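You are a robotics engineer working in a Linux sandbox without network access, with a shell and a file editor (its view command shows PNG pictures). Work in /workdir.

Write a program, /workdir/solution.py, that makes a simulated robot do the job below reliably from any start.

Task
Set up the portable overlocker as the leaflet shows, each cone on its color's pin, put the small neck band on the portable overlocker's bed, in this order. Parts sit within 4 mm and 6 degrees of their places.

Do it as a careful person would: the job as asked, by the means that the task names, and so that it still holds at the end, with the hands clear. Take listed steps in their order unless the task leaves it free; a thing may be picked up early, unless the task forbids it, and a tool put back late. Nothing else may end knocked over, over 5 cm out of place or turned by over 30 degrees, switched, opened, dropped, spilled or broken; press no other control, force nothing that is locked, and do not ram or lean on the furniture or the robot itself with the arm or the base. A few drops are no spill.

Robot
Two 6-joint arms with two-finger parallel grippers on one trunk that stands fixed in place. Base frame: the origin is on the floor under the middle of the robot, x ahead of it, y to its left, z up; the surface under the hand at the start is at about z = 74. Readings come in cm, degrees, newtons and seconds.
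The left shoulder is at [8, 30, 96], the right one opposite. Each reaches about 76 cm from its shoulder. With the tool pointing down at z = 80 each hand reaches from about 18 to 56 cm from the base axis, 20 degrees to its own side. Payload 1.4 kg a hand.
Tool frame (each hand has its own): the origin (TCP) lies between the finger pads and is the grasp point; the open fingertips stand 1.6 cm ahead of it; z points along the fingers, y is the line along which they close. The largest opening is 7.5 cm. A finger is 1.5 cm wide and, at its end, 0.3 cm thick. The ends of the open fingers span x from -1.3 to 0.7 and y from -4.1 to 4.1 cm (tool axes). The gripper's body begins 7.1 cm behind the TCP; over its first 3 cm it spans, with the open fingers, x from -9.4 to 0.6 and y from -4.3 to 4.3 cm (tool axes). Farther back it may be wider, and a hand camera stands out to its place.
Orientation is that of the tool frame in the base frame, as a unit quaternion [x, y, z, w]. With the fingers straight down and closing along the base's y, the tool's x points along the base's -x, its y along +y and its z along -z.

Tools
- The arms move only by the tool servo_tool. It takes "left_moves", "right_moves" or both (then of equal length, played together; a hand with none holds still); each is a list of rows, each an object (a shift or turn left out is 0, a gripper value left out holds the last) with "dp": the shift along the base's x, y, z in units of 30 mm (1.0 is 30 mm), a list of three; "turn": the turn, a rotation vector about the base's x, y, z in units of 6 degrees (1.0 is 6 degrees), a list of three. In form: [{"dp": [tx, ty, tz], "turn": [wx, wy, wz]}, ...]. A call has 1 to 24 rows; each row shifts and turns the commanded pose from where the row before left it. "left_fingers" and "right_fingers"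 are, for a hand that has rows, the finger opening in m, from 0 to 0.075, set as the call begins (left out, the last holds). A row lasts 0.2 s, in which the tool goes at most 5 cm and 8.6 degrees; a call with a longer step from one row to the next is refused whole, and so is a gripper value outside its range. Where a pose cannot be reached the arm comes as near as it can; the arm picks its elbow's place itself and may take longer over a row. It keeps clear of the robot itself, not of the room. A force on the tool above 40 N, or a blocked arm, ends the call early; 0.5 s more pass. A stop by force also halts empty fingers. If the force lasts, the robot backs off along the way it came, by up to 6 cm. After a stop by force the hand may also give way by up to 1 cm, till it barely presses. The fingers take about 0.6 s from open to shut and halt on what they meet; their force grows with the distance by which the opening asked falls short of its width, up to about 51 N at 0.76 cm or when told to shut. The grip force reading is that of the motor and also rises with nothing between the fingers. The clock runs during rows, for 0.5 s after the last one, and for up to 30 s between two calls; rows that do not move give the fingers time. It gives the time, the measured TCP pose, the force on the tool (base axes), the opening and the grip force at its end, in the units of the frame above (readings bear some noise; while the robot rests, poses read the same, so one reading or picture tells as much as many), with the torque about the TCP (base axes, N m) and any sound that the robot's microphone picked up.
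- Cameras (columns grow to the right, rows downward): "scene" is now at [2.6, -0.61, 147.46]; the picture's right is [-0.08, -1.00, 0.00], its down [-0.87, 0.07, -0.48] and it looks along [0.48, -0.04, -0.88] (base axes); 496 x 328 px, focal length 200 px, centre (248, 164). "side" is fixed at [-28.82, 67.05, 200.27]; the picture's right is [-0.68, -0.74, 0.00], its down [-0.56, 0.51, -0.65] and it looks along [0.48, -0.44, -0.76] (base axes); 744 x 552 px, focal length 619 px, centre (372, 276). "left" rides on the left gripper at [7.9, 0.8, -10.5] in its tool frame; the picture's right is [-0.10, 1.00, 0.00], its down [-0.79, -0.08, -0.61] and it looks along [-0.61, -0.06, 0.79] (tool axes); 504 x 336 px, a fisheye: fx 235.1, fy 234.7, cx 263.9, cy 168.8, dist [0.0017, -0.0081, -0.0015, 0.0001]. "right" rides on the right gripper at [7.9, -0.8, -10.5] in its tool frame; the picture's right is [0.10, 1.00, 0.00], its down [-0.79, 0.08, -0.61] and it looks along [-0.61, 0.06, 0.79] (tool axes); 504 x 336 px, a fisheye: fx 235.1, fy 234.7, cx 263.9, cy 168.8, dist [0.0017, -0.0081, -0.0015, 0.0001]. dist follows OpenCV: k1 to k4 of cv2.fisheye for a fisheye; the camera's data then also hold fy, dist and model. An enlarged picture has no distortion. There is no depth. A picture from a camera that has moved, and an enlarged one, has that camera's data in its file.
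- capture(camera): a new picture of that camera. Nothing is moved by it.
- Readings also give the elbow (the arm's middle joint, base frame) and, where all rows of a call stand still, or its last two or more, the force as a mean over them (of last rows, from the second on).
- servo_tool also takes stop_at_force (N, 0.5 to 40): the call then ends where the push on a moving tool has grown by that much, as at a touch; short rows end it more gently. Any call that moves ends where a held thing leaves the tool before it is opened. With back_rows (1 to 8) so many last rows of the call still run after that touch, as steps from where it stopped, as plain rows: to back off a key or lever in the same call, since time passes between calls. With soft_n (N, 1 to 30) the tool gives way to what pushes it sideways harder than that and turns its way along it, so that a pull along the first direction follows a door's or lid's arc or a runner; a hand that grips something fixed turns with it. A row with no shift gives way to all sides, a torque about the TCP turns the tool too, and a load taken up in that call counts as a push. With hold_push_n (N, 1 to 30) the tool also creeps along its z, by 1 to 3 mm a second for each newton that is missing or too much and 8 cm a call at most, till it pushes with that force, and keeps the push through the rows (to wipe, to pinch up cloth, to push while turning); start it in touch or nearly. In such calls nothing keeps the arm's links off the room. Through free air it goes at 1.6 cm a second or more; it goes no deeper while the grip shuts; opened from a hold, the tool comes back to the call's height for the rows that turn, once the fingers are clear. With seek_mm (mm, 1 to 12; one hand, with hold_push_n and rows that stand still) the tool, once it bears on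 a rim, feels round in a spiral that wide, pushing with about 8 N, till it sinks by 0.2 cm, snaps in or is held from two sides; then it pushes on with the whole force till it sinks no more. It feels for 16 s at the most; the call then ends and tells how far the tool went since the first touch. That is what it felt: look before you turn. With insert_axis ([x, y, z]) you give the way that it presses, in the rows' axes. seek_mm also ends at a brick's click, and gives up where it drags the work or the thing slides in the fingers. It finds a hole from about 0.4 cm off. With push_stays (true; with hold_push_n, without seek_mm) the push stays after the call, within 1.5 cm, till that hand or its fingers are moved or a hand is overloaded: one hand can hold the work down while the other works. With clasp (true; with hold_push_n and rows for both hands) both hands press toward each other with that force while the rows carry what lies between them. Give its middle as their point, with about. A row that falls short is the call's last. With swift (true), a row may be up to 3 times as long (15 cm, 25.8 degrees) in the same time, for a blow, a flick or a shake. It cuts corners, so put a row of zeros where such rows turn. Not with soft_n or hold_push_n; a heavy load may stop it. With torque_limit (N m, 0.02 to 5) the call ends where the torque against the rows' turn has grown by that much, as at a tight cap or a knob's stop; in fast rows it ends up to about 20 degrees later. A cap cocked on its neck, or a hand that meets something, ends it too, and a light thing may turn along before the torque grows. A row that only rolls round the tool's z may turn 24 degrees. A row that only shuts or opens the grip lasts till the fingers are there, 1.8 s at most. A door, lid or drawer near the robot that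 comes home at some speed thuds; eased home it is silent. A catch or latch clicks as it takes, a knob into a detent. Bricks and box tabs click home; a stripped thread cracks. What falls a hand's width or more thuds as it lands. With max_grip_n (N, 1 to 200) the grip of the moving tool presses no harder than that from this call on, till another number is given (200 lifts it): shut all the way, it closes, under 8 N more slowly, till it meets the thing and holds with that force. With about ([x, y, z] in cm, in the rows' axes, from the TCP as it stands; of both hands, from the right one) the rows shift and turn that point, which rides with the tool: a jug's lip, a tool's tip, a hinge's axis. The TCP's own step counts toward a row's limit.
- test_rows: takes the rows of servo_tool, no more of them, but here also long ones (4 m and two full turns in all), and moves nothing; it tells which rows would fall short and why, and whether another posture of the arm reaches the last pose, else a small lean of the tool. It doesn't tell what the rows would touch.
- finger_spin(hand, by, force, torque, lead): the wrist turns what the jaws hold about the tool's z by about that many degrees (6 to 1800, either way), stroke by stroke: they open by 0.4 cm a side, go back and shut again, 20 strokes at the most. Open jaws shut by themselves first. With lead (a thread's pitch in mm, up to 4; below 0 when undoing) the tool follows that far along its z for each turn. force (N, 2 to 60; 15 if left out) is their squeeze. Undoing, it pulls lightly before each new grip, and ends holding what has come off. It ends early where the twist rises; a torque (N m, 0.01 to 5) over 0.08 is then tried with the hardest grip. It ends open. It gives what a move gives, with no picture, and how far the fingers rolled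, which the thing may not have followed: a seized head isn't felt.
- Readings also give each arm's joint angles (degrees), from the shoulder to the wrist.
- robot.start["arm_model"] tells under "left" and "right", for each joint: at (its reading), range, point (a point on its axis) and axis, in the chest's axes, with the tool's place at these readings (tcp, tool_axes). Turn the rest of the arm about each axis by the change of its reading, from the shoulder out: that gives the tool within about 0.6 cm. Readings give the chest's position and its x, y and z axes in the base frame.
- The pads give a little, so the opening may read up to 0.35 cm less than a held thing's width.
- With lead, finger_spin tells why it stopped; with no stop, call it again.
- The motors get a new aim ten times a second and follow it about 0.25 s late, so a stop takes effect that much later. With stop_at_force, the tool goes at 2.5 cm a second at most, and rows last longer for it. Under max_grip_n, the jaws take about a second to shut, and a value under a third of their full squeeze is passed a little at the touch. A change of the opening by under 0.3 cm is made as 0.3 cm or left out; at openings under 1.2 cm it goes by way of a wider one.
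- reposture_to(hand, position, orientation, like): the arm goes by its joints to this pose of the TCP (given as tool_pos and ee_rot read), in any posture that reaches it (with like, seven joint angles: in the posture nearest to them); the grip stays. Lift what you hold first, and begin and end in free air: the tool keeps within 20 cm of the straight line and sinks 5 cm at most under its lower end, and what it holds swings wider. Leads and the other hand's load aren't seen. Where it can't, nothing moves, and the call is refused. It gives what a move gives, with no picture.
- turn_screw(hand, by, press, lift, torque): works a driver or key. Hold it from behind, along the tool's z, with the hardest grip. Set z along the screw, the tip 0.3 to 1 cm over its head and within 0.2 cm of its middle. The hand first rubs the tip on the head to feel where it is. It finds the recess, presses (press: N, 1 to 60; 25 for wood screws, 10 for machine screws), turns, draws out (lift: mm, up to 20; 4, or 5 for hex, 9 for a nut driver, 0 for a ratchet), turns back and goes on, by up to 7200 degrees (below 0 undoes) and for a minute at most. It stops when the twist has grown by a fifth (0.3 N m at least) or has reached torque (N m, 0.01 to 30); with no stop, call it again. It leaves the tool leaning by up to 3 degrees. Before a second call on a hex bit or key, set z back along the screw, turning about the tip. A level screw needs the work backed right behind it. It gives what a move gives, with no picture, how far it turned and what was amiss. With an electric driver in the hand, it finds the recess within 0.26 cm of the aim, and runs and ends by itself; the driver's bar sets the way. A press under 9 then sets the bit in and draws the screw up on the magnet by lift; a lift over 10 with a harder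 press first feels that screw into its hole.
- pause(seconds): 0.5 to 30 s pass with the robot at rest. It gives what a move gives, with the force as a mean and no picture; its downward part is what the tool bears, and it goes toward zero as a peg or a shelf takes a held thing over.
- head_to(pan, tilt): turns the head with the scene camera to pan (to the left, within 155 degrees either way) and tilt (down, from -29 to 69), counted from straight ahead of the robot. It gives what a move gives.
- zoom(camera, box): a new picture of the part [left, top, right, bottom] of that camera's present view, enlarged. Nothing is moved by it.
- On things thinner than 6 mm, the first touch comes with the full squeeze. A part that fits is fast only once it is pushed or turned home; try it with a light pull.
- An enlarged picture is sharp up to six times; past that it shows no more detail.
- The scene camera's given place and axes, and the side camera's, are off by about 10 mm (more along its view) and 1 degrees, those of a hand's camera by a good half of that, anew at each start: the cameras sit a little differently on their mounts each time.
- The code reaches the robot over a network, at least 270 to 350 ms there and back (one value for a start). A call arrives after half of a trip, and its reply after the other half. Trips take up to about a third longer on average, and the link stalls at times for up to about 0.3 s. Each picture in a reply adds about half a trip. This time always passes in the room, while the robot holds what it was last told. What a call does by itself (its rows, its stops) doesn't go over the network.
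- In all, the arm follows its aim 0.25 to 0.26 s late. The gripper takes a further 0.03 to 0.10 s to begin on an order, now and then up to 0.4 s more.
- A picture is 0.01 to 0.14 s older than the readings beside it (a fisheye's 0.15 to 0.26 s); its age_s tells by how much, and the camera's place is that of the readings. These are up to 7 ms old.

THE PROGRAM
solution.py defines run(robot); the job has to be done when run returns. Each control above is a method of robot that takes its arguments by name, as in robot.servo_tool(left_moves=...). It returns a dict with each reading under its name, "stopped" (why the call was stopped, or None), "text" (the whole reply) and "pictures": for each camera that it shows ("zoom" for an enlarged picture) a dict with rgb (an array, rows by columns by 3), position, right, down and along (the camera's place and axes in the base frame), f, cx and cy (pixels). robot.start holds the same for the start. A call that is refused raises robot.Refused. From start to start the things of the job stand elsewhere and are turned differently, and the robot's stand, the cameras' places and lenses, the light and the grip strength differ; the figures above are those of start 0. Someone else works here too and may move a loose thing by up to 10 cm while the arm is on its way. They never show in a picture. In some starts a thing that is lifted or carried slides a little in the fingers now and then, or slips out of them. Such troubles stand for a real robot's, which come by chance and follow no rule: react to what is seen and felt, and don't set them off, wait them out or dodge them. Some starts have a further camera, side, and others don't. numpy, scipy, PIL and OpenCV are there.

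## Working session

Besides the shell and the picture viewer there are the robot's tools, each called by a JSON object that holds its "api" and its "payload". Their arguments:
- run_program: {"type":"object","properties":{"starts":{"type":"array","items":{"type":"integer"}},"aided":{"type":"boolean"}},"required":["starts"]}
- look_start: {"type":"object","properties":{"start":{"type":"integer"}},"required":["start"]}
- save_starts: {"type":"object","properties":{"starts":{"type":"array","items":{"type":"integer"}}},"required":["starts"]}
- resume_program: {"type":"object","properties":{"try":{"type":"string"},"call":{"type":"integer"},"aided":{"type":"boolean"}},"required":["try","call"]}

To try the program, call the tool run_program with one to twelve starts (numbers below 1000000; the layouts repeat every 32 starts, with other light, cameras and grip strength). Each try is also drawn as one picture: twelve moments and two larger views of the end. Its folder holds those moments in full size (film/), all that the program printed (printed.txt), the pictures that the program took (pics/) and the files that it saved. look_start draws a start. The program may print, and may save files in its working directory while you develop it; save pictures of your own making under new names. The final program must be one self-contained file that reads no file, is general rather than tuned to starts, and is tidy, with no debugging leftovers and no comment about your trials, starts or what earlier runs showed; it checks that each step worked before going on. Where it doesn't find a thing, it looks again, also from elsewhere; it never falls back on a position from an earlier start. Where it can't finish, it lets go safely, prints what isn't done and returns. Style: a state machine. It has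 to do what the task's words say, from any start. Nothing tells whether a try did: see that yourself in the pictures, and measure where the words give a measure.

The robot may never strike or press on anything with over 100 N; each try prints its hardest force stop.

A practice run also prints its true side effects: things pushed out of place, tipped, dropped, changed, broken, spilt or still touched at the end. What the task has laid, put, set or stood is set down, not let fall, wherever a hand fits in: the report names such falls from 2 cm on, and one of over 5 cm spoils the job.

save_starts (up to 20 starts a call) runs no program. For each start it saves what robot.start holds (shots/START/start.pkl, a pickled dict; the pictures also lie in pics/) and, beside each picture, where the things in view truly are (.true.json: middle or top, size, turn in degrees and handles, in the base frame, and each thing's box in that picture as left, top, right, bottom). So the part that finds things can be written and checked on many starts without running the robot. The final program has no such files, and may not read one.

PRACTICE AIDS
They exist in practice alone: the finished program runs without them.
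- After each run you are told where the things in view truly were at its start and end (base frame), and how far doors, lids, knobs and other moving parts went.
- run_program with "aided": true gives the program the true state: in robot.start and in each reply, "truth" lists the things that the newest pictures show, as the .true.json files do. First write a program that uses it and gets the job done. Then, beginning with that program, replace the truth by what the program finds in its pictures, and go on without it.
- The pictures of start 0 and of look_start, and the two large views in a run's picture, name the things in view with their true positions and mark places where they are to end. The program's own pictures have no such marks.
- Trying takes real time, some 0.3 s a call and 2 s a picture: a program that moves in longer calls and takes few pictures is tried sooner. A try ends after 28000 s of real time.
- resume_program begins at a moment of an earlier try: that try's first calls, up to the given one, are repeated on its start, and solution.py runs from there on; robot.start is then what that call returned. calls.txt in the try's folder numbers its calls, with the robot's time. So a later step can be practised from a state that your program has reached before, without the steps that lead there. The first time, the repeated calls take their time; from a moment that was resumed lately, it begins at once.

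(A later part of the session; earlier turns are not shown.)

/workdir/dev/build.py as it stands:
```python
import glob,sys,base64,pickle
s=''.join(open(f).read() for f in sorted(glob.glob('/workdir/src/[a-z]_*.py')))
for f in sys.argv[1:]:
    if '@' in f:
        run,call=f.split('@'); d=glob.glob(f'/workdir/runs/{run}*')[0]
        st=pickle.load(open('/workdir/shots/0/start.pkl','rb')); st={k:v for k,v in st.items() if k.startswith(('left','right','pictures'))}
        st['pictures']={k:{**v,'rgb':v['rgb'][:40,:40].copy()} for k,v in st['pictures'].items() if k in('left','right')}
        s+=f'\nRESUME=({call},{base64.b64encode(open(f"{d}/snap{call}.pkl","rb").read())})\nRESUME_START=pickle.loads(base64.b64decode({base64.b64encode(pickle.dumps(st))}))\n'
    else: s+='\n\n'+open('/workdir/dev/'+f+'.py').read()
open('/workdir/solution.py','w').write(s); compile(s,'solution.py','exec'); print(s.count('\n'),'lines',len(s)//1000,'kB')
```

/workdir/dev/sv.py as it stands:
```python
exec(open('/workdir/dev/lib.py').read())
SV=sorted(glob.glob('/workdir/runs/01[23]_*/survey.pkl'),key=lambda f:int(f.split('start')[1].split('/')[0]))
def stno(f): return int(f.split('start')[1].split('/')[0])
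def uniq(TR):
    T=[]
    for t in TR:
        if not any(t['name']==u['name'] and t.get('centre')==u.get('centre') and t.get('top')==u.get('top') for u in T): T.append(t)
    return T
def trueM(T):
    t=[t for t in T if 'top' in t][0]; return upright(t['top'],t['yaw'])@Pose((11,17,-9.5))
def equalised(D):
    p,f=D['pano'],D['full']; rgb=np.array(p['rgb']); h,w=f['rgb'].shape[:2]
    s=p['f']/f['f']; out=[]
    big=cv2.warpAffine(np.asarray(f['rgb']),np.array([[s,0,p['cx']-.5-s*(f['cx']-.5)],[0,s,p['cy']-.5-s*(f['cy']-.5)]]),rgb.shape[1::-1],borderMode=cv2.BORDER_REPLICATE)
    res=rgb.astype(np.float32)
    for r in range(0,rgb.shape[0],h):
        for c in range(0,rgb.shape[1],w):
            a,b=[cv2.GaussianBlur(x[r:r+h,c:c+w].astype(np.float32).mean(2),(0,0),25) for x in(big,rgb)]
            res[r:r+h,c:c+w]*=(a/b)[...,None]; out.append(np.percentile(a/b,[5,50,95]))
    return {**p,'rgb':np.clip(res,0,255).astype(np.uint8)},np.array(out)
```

```bash
cd /workdir && ls && wc -l src/*.py && python dev/build.py dbg && python -c "import ast;ast.parse(open('solution.py').read())" && timeout 500 python dev/svtest.py 0 4 2>&1 | tail -40
```

```text
dev
log.txt
pics
runs
shots
solution.py
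src
start0
tmp
    99 src/a_math.py
   261 src/b_shapes.py
   304 src/c_vision.py
    80 src/d_models.py
   160 src/e_arm.py
   117 src/f_parts.py
   300 src/g_plan.py
   181 src/h_survey.py
   231 src/i_robot.py
   307 src/j_bench.py
   194 src/k_skills.py
   252 src/l_job.py
  2486 total
2617 lines 130 kB
0 10.1s bedex 0.97/0.3 trica 0.96/0.6 conho 0.95/0.3 conho 0.96/0.4 conho 0.96/0.4 conho 0.99/0.4 bluco 0.90/0.3 greco 0.91/0.4 redco 0.89/0.5 yelco 0.86/0.3 thrtr 0.92/0.2 necba 0.99/0.5 H 3
4 13.2s bedex 0.97/0.4 trica 0.91/0.6 conho 0.94/0.4 conho 0.95/0.1 conho 0.97/0.4 conho 0.99/0.4 bluco 0.86/0.4 greco 0.67/0.5 redco 0.85/0.3 yelco 0.89/0.3 thrtr 0.74/0.8 necba 1.00/0.4 H 3
```

```bash
cd /workdir && cat src/l_job.py src/j_bench.py
```

```text
# --------------------------------------------------------------------------- the job

class Step:
    """A part of this kind goes to its seat, a pose in the machine's frame.

    It meets its guide mouth above the seat, and is let go at most drop above the seat.
    A witness helps where the hand's own camera cannot tell well enough where the part is.
    """

    def __init__(self, name, kind, seat, mouth, drop=0.0, witness=None):
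        self.name, self.kind, self.seat = name, kind, seat
        self.mouth, self.drop, self.witness = mouth, drop, witness
        self.rise = mouth - drop + 1.8  # so far over where it is let go, the part is clear of its guide
        self.part, self.setbacks = None, 0

    def seats(self, part, goal):
        """Whether the part, as it was last seen, sits at the goal."""
        miss = goal.local(part.middle) - part.kind.middle
        turn = max(part.pose.tilt, 0 if part.kind.round else abs(wrap(part.pose.yaw - goal.yaw, 180)))
        if part.kind.soft:
            return norm(miss[:2]) < 2.4 and abs(miss[2]) < 1.5 and turn < 30
        feet = part.kind.skin[part.kind.skin[:, 2] < 1]
        rise = (goal.local(part.pose(feet)) - feet)[:, 2].max()
        return norm(miss[:2]) < 0.45 + 0.03 * part.kind.middle[2] and abs(rise) < 0.7 and turn < 6


def leaflet():
    """The stages of the job in their order; within a stage the order is free."""
    holder = holder_kind()
    return [
        [Step('bed extension', extension_kind(), upright((-13.1, -17, BASE_TOP), 90), 1.4, 1.4, Witness.HEAD)],
        [Step('trim catcher', catcher_kind(), Pose((*TRAY, 1.2)), 1.05, witness=Witness.HEAD)],
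        [Step('cone holder', holder, Pose((x, 0, PLATE_TOP)), 7.5) for x in PINS.values()],
        [Step(colour + ' cone', cone_kind(colour), Pose((x, 0, 3.9)), 7.1) for colour, x in PINS.items()],
        [Step('thread tree', tree_kind(), Pose((0, 0, PLATE_TOP)), 3.2, witness=Witness.HAND)],
        [Step('neck band', band_kind(), upright((-11, -17, BED_TOP), 90), 3.0)]]


State = Enum('State', 'START SURVEY CALIBRATE PLAN SEARCH APPROACH GRASP CARRY SEAT SET_DOWN HAND_OVER CHECK '
                      'RECOVER PUT_AWAY GIVE_UP END')
SETBACKS_A_STEP = 10


class Job:
    """The state machine; each state has a method that does its work and returns the next state."""

    def __init__(self, robot):
        self.robot, self.stages = robot, leaflet()
        self.steps = [step for stage in self.stages for step in stage]
        self.hands = Hands(robot, [Part(step.name, step.kind) for step in self.steps])
        self.arms = self.hands.rig.arms
        self.step, self.part, self.leg, self.hold = self.steps[0], None, None, None
        self.setbacks_in_hand = 0

    def run(self):
        state = State.START
        while state is not State.END:
            try:
                state = getattr(self, state.name.lower())()
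            except (Setback, self.robot.Refused) as trouble:
                print('setback:', trouble)
                self.step.setbacks += 1
                state = State.RECOVER if self.step.setbacks < SETBACKS_A_STEP + 5 else State.END
        undone = [step.name for step in self.steps if not step.part]
        print('not done: ' + ', '.join(undone) if undone else 'all done')

    @property
    def goal(self):
        return self.hands.machine.pose @ self.step.seat

    @property
    def held(self):
        return next((part for part in self.hands.parts if part.arm), None)

    def start(self):
        for arm in self.arms:
            self.hands.unfold(arm)
        return State.SURVEY

    def survey(self):
        if not self.hands.machine:
            pan, tilt = HEAD_POSES[self.step.setbacks % len(HEAD_POSES)]
            self.hands.rig.call('head_to', pan=pan, tilt=tilt)
        for arm in self.arms:
            self.hands.park(arm)
        self.hands.survey()
        if all(step.part for step in self.steps):
            return State.END
        return State.PLAN if all(arm.calibrated for arm in self.arms) else State.CALIBRATE

    def calibrate(self):
        for arm in self.arms[::-1]:
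            if not arm.calibrated:
                self.hands.calibrate(arm)
                self.hands.park(arm)
        return State.PLAN

    def plan(self):
        """Chooses the next step of the present stage, a part for it, and the first leg of its way."""
        hands = self.hands
        steps = next(todo for stage in self.stages for todo in [[step for step in stage if not step.part]] if todo)
        busy = [self.held] if self.held else [part for part in hands.parts if part.seen_close and part.pose and not part.seat]
        for hands.heaps_yield, self.step in product((False, True), steps):
            parts = [part for part in busy or hands.parts if part.kind is self.step.kind and part.pose and not part.seat]
            for self.part in sorted(parts, key=lambda part: -part.pose.p[0]):
                self.leg = self.planner().plan(hands.table_stops(self.part), hands.air_stops(self.part))
                if self.leg:
                    return State.CARRY if self.part.arm else State.APPROACH
        for self.step, self.part in product(steps, hands.parts):
            if self.part.kind is self.step.kind and not self.part.pose and not busy:
                return State.SEARCH
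        self.step = steps[0]
        raise Setback('no way to bring the %s to its place' % self.step.name)

    def planner(self):
        part, step = self.part, self.step
        held = part.arm and Hold(part.arm, part.grasp.at(part.grip.inv()), None, 0.0)
        return Planner(self.arms, part.kind, part.pose, self.goal.shifted(step.drop * Z), step.rise,
                       self.hands.scenery(part), held)

    def search(self):
        if not self.hands.search(self.part):
            self.step.setbacks += 3
            raise Setback('the %s is nowhere to be seen' % self.part.name)
        return State.PLAN

    def approach(self):
        hands, part, leg = self.hands, self.part, self.leg
        hands.park(hands.rig.other(leg.arm))
        self.hold = part.pose.inv() @ leg.pick.tool
        as_planned = hands.approach(part, leg.arm, leg.grasp, leg.pick)
        return State.CHECK if self.step.seats(part, self.goal) else State.GRASP if as_planned else State.PLAN

    def grasp(self):
        hands, part, leg = self.hands, self.part, self.leg
        hands.close_in(part, leg.arm, self.hold, leg.pick.way)
        hands.grip(part, leg.arm, leg.grasp, self.hold)
        self.setbacks_in_hand = 0
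        hands.lift(part, part.kind.lift)
        hands.see_held(part, search=True)
        return State.CARRY

    def carry(self):
        hands, part, leg = self.hands, self.part, self.leg
        hands.park(hands.rig.other(leg.arm))
        rise = self.step.rise if leg.final else 0 if leg.taker else part.kind.lift
        hands.go(leg.arm, hands.tool_for(part, leg.target.shifted(rise * Z), leg.place.tool))
        hands.see_held(part, search=True)
        if leg.final:
            return State.SEAT
        self.step.setbacks += 1
        return State.HAND_OVER if leg.taker else State.SET_DOWN

    def seat(self):
        if self.part.kind.soft:
            self.hands.put_down(self.part, self.goal)
        else:
            self.hands.insert(self.part, self.step, self.goal)
        self.hands.let_go(self.part, self.leg.place.way)
        self.part.pose = self.part.pose.shifted(-self.step.drop * Z)
        return State.CHECK

    def check(self):
        """Looks whether the part sits in its seat, and in doubt looks again from elsewhere."""
        hands, part, goal = self.hands, self.part, self.goal
        part.seen_close, part.score = False, 0.0
        doubt = spread((1, 1, 0.2), (1, 1, 8)) if part.kind.soft else spread((0.25, 0.25, 0.4), 2)
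        picture, seen = hands.hand_look(self.leg.arm), False
        for width in (1, 2, 4):
            if picture:
                quality = hands.refit(part, [picture, hands.head_look(part.mark)], width ** 2 * doubt, True)
                seen = quality > (0.33 if part.kind.soft else 0.52)
            if seen and self.step.seats(part, goal):
                self.step.part, part.seat, part.pose = part, self.step.seat, goal
                return State.SURVEY
            picture = width < 4 and hands.look_at(part.pose(part.kind.skin[:12]), (20, 36), without=part)
        if not seen:
            part.lose()
        raise Setback('the %s does not sit in its place' % part.name)

    def set_down(self):
        self.hands.put_down(self.part, self.leg.target)
        self.hands.let_go(self.part, self.leg.place.way)
        self.part.lose()
        return State.SURVEY

    def hand_over(self):
        hands, part, giver, taker = self.hands, self.part, self.leg.arm, self.leg.taker
        hold, opening = self.leg.target.inv() @ taker.site.tool, part.grasp.opening
        if not part.kind.round and (part.pose.R.T @ self.leg.target.R)[0, 0] < 0:
            hold = Pose(R=spin(180 * Z)) @ hold
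        part.seen_close = False
        hands.approach(part, taker.arm, taker.grasp, taker.site)
        hands.close_in(part, taker.arm, hold, taker.site.way)
        hands.grip(part, taker.arm, taker.grasp, hold)
        giver.fingers(opening)
        giver.exit, taker.arm.exit = giver.tool.shifted(self.leg.place.way), None
        hands.withdraw(giver)
        hands.see_held(part, search=True)
        hands.park(giver)
        return State.PLAN

    def recover(self):
        """Takes stock after a setback: a part that fell is lost, and one that keeps making trouble is put away."""
        if self.held and self.held.arm.opening < SHUT:
            self.held.lose()
        for arm in sorted(self.arms, key=lambda arm: self.hands.load(arm) is not None):
            self.hands.withdraw(arm)
        if self.leg:
            self.leg.grasp.cost += 0.3
        self.setbacks_in_hand += 1
        spent = self.step.setbacks >= SETBACKS_A_STEP
        if self.held and (spent or self.setbacks_in_hand > 1) and self.step.setbacks < SETBACKS_A_STEP + 2:
            return State.PUT_AWAY
        return State.GIVE_UP if spent else State.SURVEY

    def put_away(self):
        """Sets the held part down on the table, or back into its stand, so that it can be taken anew."""
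        hands, part = self.hands, self.held
        self.part = part
        hands.park(hands.rig.other(part.arm))
        in_stand = [hands.block.pose] if part.kind.stand else []
        for stop in in_stand + sorted(hands.table_stops(part), key=lambda stop: stop.tilt // 10):
            planner = self.planner()
            site = best_site(part.arm, part.kind, planner.held.grasp, stop, part.kind.lift,
                             [body for body in planner.obstacles if body is not hands.block or stop not in in_stand])
            if site:
                hands.go(part.arm, site.tool.shifted(part.kind.lift * Z))
                if stop in in_stand:
                    hands.insert(part, self.step, stop)
                else:
                    hands.put_down(part, stop)
                hands.let_go(part, site.way)
                part.lose()
                return State.RECOVER
        raise Setback('no place to put the %s down' % part.name)

    def give_up(self):
        """Lowers what is still held till it rests, lets go, and takes the arms away."""
        part = self.held
        if part:
            part.arm.creep(min(part.pose(part.kind.skin)[:, 2]) - TABLE_TOP, 2)
            self.hands.let_go(part, APPROACH * unit(Z - part.arm.tool.R[:, 2]))
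        for arm in self.arms:
            self.hands.park(arm)
        return State.END


def run(robot):
    Job(robot).run()


# --------------------------------------------------------------------------- what is known of the bench

PARKED = np.array([0, -20, 61, 69, 0, 0.0])
HEAD_POSES = ((0, 55), (20, 50), (-20, 50))
SURE = 0.6  # the likeness from which on a sighting is trusted
FIELD = [(x, y, z) for x, z in ((17, TABLE_TOP), (80, TABLE_TOP), (66, TABLE_TOP + 29)) for y in (-80, 80)]


class Part:
    """A thing of the job: loose, in an arm's hand at its grip, or in its seat on the machine."""

    def __init__(self, name, kind):
        self.name, self.kind, self.pose = name, kind, None
        self.arm = self.grasp = self.grip = self.seat = None
        self.score, self.seen_close, self.last_pose, self.handled = 0.0, False, None, False

    def lose(self):
        self.last_pose = self.pose or self.last_pose
        self.pose = self.arm = self.grasp = self.grip = self.seat = None

    @property
    def body(self):
        return self.kind.body.at(self.pose)

    @property
    def middle(self):
        return self.pose(self.kind.middle)

    @property
    def mark(self):
        return self.pose(self.kind.mark)

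    def ride(self):
        """Moves the part to where the hand has it now."""
        self.pose = self.arm.tool @ self.grip


class Bench:
    """The table with all on it, as the cameras show it."""

    def __init__(self, robot, parts):
        self.rig, self.parts = Rig(robot), parts
        self.machine = self.table = self.block = None
        self.heaps, self.low_heaps, self.spots = [], [], None
        self.room = Body([Box((0, 130), (-130, 130), (60, TABLE_TOP)), Box((-9, 15.5), (-45, 45), (60, 84)),
                          Lathe(-5.5, 0, [(4.5, 80), (4.5, 160)])])
        self.generator = np.random.default_rng(0)
        self.heaps_yield = False
        self.orderly = None  # the last picture of the survey in which no part was missing
        self.mistakes = []  # kinds and places of faint sightings that a close look did not bear out

    def things(self, without=None):
        """The parts and the tree's block."""
        bodies = [part.body for part in self.parts if part.pose and part is not without]
        in_block = self.block and without and without.pose and norm(without.pose.p[:2] - self.block.pose.p[:2]) < 1.5
        return bodies + ([self.block] if self.block and not in_block else [])

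    def scenery(self, without=None):
        heaps = self.low_heaps if self.heaps_yield else self.heaps
        return [self.room, *([self.machine] if self.machine else []), *self.things(without), *heaps]

    def obstacles(self, arm, without=None):
        other = self.rig.other(arm)
        return self.scenery(without) + [other.body(other.joints, other.opening)]

    def load(self, arm):
        return next((part for part in self.parts if part.arm is arm), None)

    # ----- moving through free space

    def travel_to(self, arm, joints, speed=3.2):
        """Takes the arm round all obstacles to a posture."""
        held = self.load(arm)
        course = Course(arm, arm.joints, joints, arm.opening, self.obstacles(arm, held), held and held.grip(held.kind.skin))
        path = course.find() if course.end_gaps[1] > -0.3 else None
        if path is None:
            raise Setback('no free way for the %s arm' % arm.name)
        arrived = arm.follow(path, speed)
        if held:
            held.ride()
        if not arrived:
            raise Setback('the %s arm did not arrive' % arm.name)

    def go(self, arm, tool):
        self.travel_to(arm, arm.posture_for(tool))

    def unfold(self, arm):
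        """Draws the hand back and up before anything is known of the table."""
        arm.fingers(3.0)
        foot = arm_base(arm.side) * [1, 1, 0]
        arm.glide(Pose(foot + 24 * unit((arm.tool.p - foot) * [1, 1, 0]) + max(arm.tool.p[2], 91) * Z, arm.tool.R), 2.5)
        arm.glide(arm.tool.shifted(12 * Z), 2.5)
        if not arm.follow([arm.joints, np.r_[arm.joints[0], PARKED[1:]], PARKED], 3.2):
            raise Setback('the %s arm did not get clear of the table' % arm.name)

    def park(self, arm):
        if travel(arm.joints, PARKED) > 3:
            self.travel_to(arm, PARKED)

    # ----- the scene camera

    def survey(self):
        """Finds the machine, the loose parts and what else is on the table."""
        picture = self.rig.panorama(FIELD)
        self.locate_machine(picture)
        if self.table is None:
            self.table = table_in(picture)
            (_, far), (right, left) = self.table
            self.room = Body(self.room.shapes + [Box((-60, 130), (right - 30, right), (0, 200)),
                                                 Box((30, 130), (left + 5, left + 30), (0, 200)),
                                                 Box((far, far + 30), (-130, 130), (0, 200)),
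                                                 Box((far - 25, far), (-130, 130), (119, 200))])
        for part in self.parts:
            if part.pose and not part.seat and not part.arm:
                score, pose = sight(picture, part.kind, part.pose, [self.machine, *self.things(part)])
                part.seen_close = False
                if score < max(0.65 * part.score, 0.3):
                    part.lose()
                elif norm(pose(part.kind.middle) - part.middle) > 0.8:
                    part.pose = pose
        self.locate_lost(picture, changes(picture, self.orderly))
        if self.orderly is None or all(part.pose for part in self.parts):
            self.orderly = picture
        area = self.unexplained(picture)
        blobs = clutter_in(picture, self.table, area)
        self.heaps, self.low_heaps = ([heap_over(picture, pixels, slope) for pixels in blobs] for slope in (2.2, 0.5))
        self.spots = bare_spots(picture, self.table, area)
        return picture

    def locate_machine(self, picture):
        """Finds the machine; the first time, its standing level on the table tells how the camera sits."""
        body = self.machine or Body(machine_shapes())
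        fit = self.machine and fit_pose(body, [picture], spread(0.3, 0.4), self.things(), body.pose(MACHINE_MIDDLE), False)
        if not fit or fit.quality < 0.6:
            fit = find_machine(picture, body)
            if not fit or fit.quality < 0.45:
                raise Setback('the overlocker is not in sight')
            fit = fit_pose(body.at(fit.pose), [picture], spread(0.7, 1), pivot=fit.pose(MACHINE_MIDDLE), search=False)
        level = upright(np.r_[fit.pose(MACHINE_MIDDLE)[:2], TABLE_TOP + MACHINE_MIDDLE[2]], fit.pose.yaw) @ Pose(-MACHINE_MIDDLE)
        if not self.machine:
            picture.pose = level @ fit.pose.inv() @ picture.pose
            self.rig.askew = picture.given.inv() @ picture.pose
        if not self.machine or norm(level.p - body.pose.p) > 0.4 or abs(wrap(level.yaw - body.pose.yaw)) > 0.8:
            self.machine = body.at(level)
        for part in self.parts:
            if part.seat:
                part.pose = self.machine.pose @ part.seat

    def head_look(self, point):
        """A close-up of the scene camera, placed by the machine in it as far as that shows."""
        picture = self.rig.close_up(point)
        fit = fit_pose(self.machine, [picture], spread(0.1, 0.15), self.things(), point, False)
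        if fit.quality > 0.4:
            picture.pose = self.machine.pose @ fit.pose.inv() @ picture.pose
        return picture

    def unexplained(self, picture):
        return ~np.any([picture.silhouette(body, 3) for body in [self.machine, *self.things(), *picture.blockers]], axis=0)

    def locate_lost(self, picture, changed=False):
        """Searches what is unexplained or changed in the picture for the parts whose places are not known."""
        for kind in dict.fromkeys(part.kind for part in self.parts if not part.pose):
            lost = [part for part in self.parts if part.kind is kind and not part.pose]
            found = sightings(picture, kind, self.table, self.unexplained(picture) | changed, [self.machine, *self.things()],
                              len(lost), any(part.handled for part in lost))
            for score, pose in found:
                taken = [part.middle for part in self.parts if part.pose]
                taken += [place for other, place in self.mistakes if other is kind and score < SURE]
                if lost and score > 0.33 and all(norm(pose(kind.middle) - place) > 3 for place in taken):
                    part = lost.pop()
                    part.pose, part.score, part.seen_close = pose, score, False
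                    if kind.stand and pose.tilt < 10 and pose.p[2] < TABLE_TOP + 2:
                        self.block = Body(kind.stand, pose)

    def doubt_place(self, part):
        """Forgets where a part was thought to be, after a close look did not show it there."""
        if part.score < SURE:
            self.mistakes.append((part.kind, part.middle))
        part.lose()

    # ----- the hands' cameras

    def viewpoint(self, arm, points, distances, taste=None, without=None):
        """A posture from which the arm's camera sees the points from such a distance, or None."""
        draw, count = self.generator, 2000
        R = about(2, draw.uniform(-130, 130, count)) @ about(1, -draw.uniform(0, 85, count)) @ POINTING_DOWN
        R = R @ about(2, draw.normal(0, 20, count))
        eyes = points.mean(0) - draw.uniform(*distances, (count, 1)) * (R @ arm.mount.R @ unit([0, -0.33, 1]))
        joints, room = arm.joints_to(eyes - R @ arm.mount.p, R)
        eyes, joints = eyes[room > 10], joints[room > 10]
        costs = travel(joints, arm.joints) / 60 + (joints[:, 4] / 80) ** 2 + (taste(joints, eyes) if taste else 0)
        best, order = (np.inf, None), np.argsort(costs)[:300]
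        if len(order):
            order = order[arm.clearance(joints[order], arm.opening, self.obstacles(arm)) >= FAR - 0.01]
        blockers = self.obstacles(arm, without)[1:]
        for k in order[:60]:
            if costs[k] < best[0]:
                hidden = np.any([body.hides(points, eyes[k]) for body in blockers], axis=0).mean()
                if hidden < 0.7 and costs[k] + 5 * hidden < best[0]:
                    best = costs[k] + 5 * hidden, joints[k]
        return best[1]

    def hand_look(self, arm):
        """A picture of the hand's camera, placed by the machine in it as far as that shows; a surprise takes a second one."""
        expected, known, held = arm.tool, (arm.errors, arm.doubt), self.load(arm)
        for _ in range(2):
            arm.errors, arm.doubt = known
            picture = arm.picture()
            arm.learn(picture, self.machine, self.things())
            if norm(arm.tool.p - expected.p) < 0.45:
                break
        if held:
            held.ride()
        return picture

    def look_at(self, points, distances, taste=None, without=None):
        """A picture of the points from a free hand that is brought there for it, or None."""
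        for arm in sorted(self.rig.arms, key=lambda arm: -arm.side * points[:, 1].mean()):
            if not self.load(arm):
                self.park(self.rig.other(arm))
                joints = self.viewpoint(arm, points, distances, taste, without)
                if joints is not None:
                    self.travel_to(arm, joints)
                    return self.hand_look(arm)
        return None

    def search(self, part):
        """Looks down on the table piece by piece, from where the part was last; tells if it turned up."""
        lost = [other for other in self.parts if other.kind is part.kind and not other.pose]
        start = part.last_pose.p if part.last_pose else self.machine.pose.p + 20 * X
        rows = np.arange(self.table[0, 0] + 9, self.table[0, 0] + 50, 17)
        spots = np.array(list(product(rows, np.linspace(*self.table[1] + [12, -12], 6), [TABLE_TOP + 3])))
        for spot in sorted(spots, key=lambda spot: norm(spot - start)):
            points = spot + 6 * np.array([X, Y, -X, -Y])
            picture = self.look_at(points, (28, 42), lambda joints, eyes: -4 * unit(eyes - spot)[:, 2])
            if picture:
                self.locate_lost(picture)
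            if any(other.pose for other in lost):
                return True
        return False

    def calibrate(self, arm):
        """Finds the camera's mount and colour cast, then the arm's errors, from a few views of the machine."""
        marks = self.machine.pose([(x, 0, PLATE_TOP + 1) for x in (-12.2, -5.2, 5.2)] + [(-7, y, BED_TOP + 1) for y in (-10, -22)])

        def novelty(joints, eyes):
            modes = Posture(arm.side, joints).error_modes()
            return -1.5 * np.log(np.einsum('nij,jk,nik->n', modes, arm.doubt, modes)) + 3 * ramp(eyes[:, 2], 112, 100)

        mounts, whites, good = [], [], 0
        arm.fingers(3.0)
        for view in range(11):
            joints = self.viewpoint(arm, marks, (30, 44 + 2 * view), novelty)
            if joints is None:
                continue
            self.travel_to(arm, joints)
            picture = arm.picture()
            whites.append(picture.white)
            if len(mounts) < 3:
                mounts.append(arm.find_mount(picture))
                arm.mount = max(mounts, key=lambda m: m[0])[1]
                arm.place(picture)
            good += arm.learn(picture, self.machine, self.things()) > 0.5
            if good == 6:
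                arm.white, arm.calibrated = np.median(whites, 0), True
                return
        raise Setback('the %s camera does not find the machine' % arm.name)

    def refit(self, part, pictures, covariance, search=False):
        """Fits a part to the pictures; tells how well its outline agreed."""
        if part.kind.round:
            flat = turned(np.diag([1, 1, 1, 1, 1, 0.01]), part.pose.R)
            covariance = flat @ covariance @ flat
        fit = fit_pose(part.body, pictures, covariance, [self.machine, *self.things(part)], part.middle, search)
        if fit.quality > 0.25:
            part.pose = upright(fit.pose.p, fit.pose.yaw) if part.kind.soft else fit.pose
            if part.arm:
                part.grip = part.arm.tool.inv() @ part.pose
        return fit.quality

    def table_stops(self, part):
        """Poses in which the part may be put down on bare table near where it is."""
        (points, room), kind, chosen = self.spots, part.kind, []
        needed = np.hypot(*np.sort(np.ptp(kind.skin, axis=0))[1:] / 2) + 1.5
        distance = np.linalg.norm(points - part.middle, axis=1) + 3 * np.abs(points[:, 0] - 35)
        for point in points[np.argsort(distance)][room[np.argsort(distance)] > needed]:
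            if len(chosen) < 4 and all(norm(point - other) > 7 for other in chosen):
                chosen.append(point)
        return [Pose(point + rest.p - R @ kind.middle * [1, 1, 0], R)
                for point in chosen for rest in kind.rests + kind.leans for R in kind.turnings(rest, 30) if not kind.stand]

    def air_stops(self, part):
        """Poses in free air between the arms, where one may hand the part to the other."""
        kind, stops = part.kind, []
        for x, y, R in product((27, 34), (-20, -8, 4, 16), kind.turnings(kind.rests[0], 30)):
            poses = (Pose((x, y, TABLE_TOP + height) - R @ kind.middle, R) for height in (23, 29, 35))
            stops += islice((pose for pose in poses if self.room_for(part, pose) >= FAR), 1)
        return stops

    def room_for(self, part, pose):
        """How far the part at this pose would be from all else."""
        gaps = np.full(len(part.kind.skin), FAR)
        for body in self.scenery(part):
            body.limit(pose(part.kind.skin), gaps)
        return gaps.min()
```

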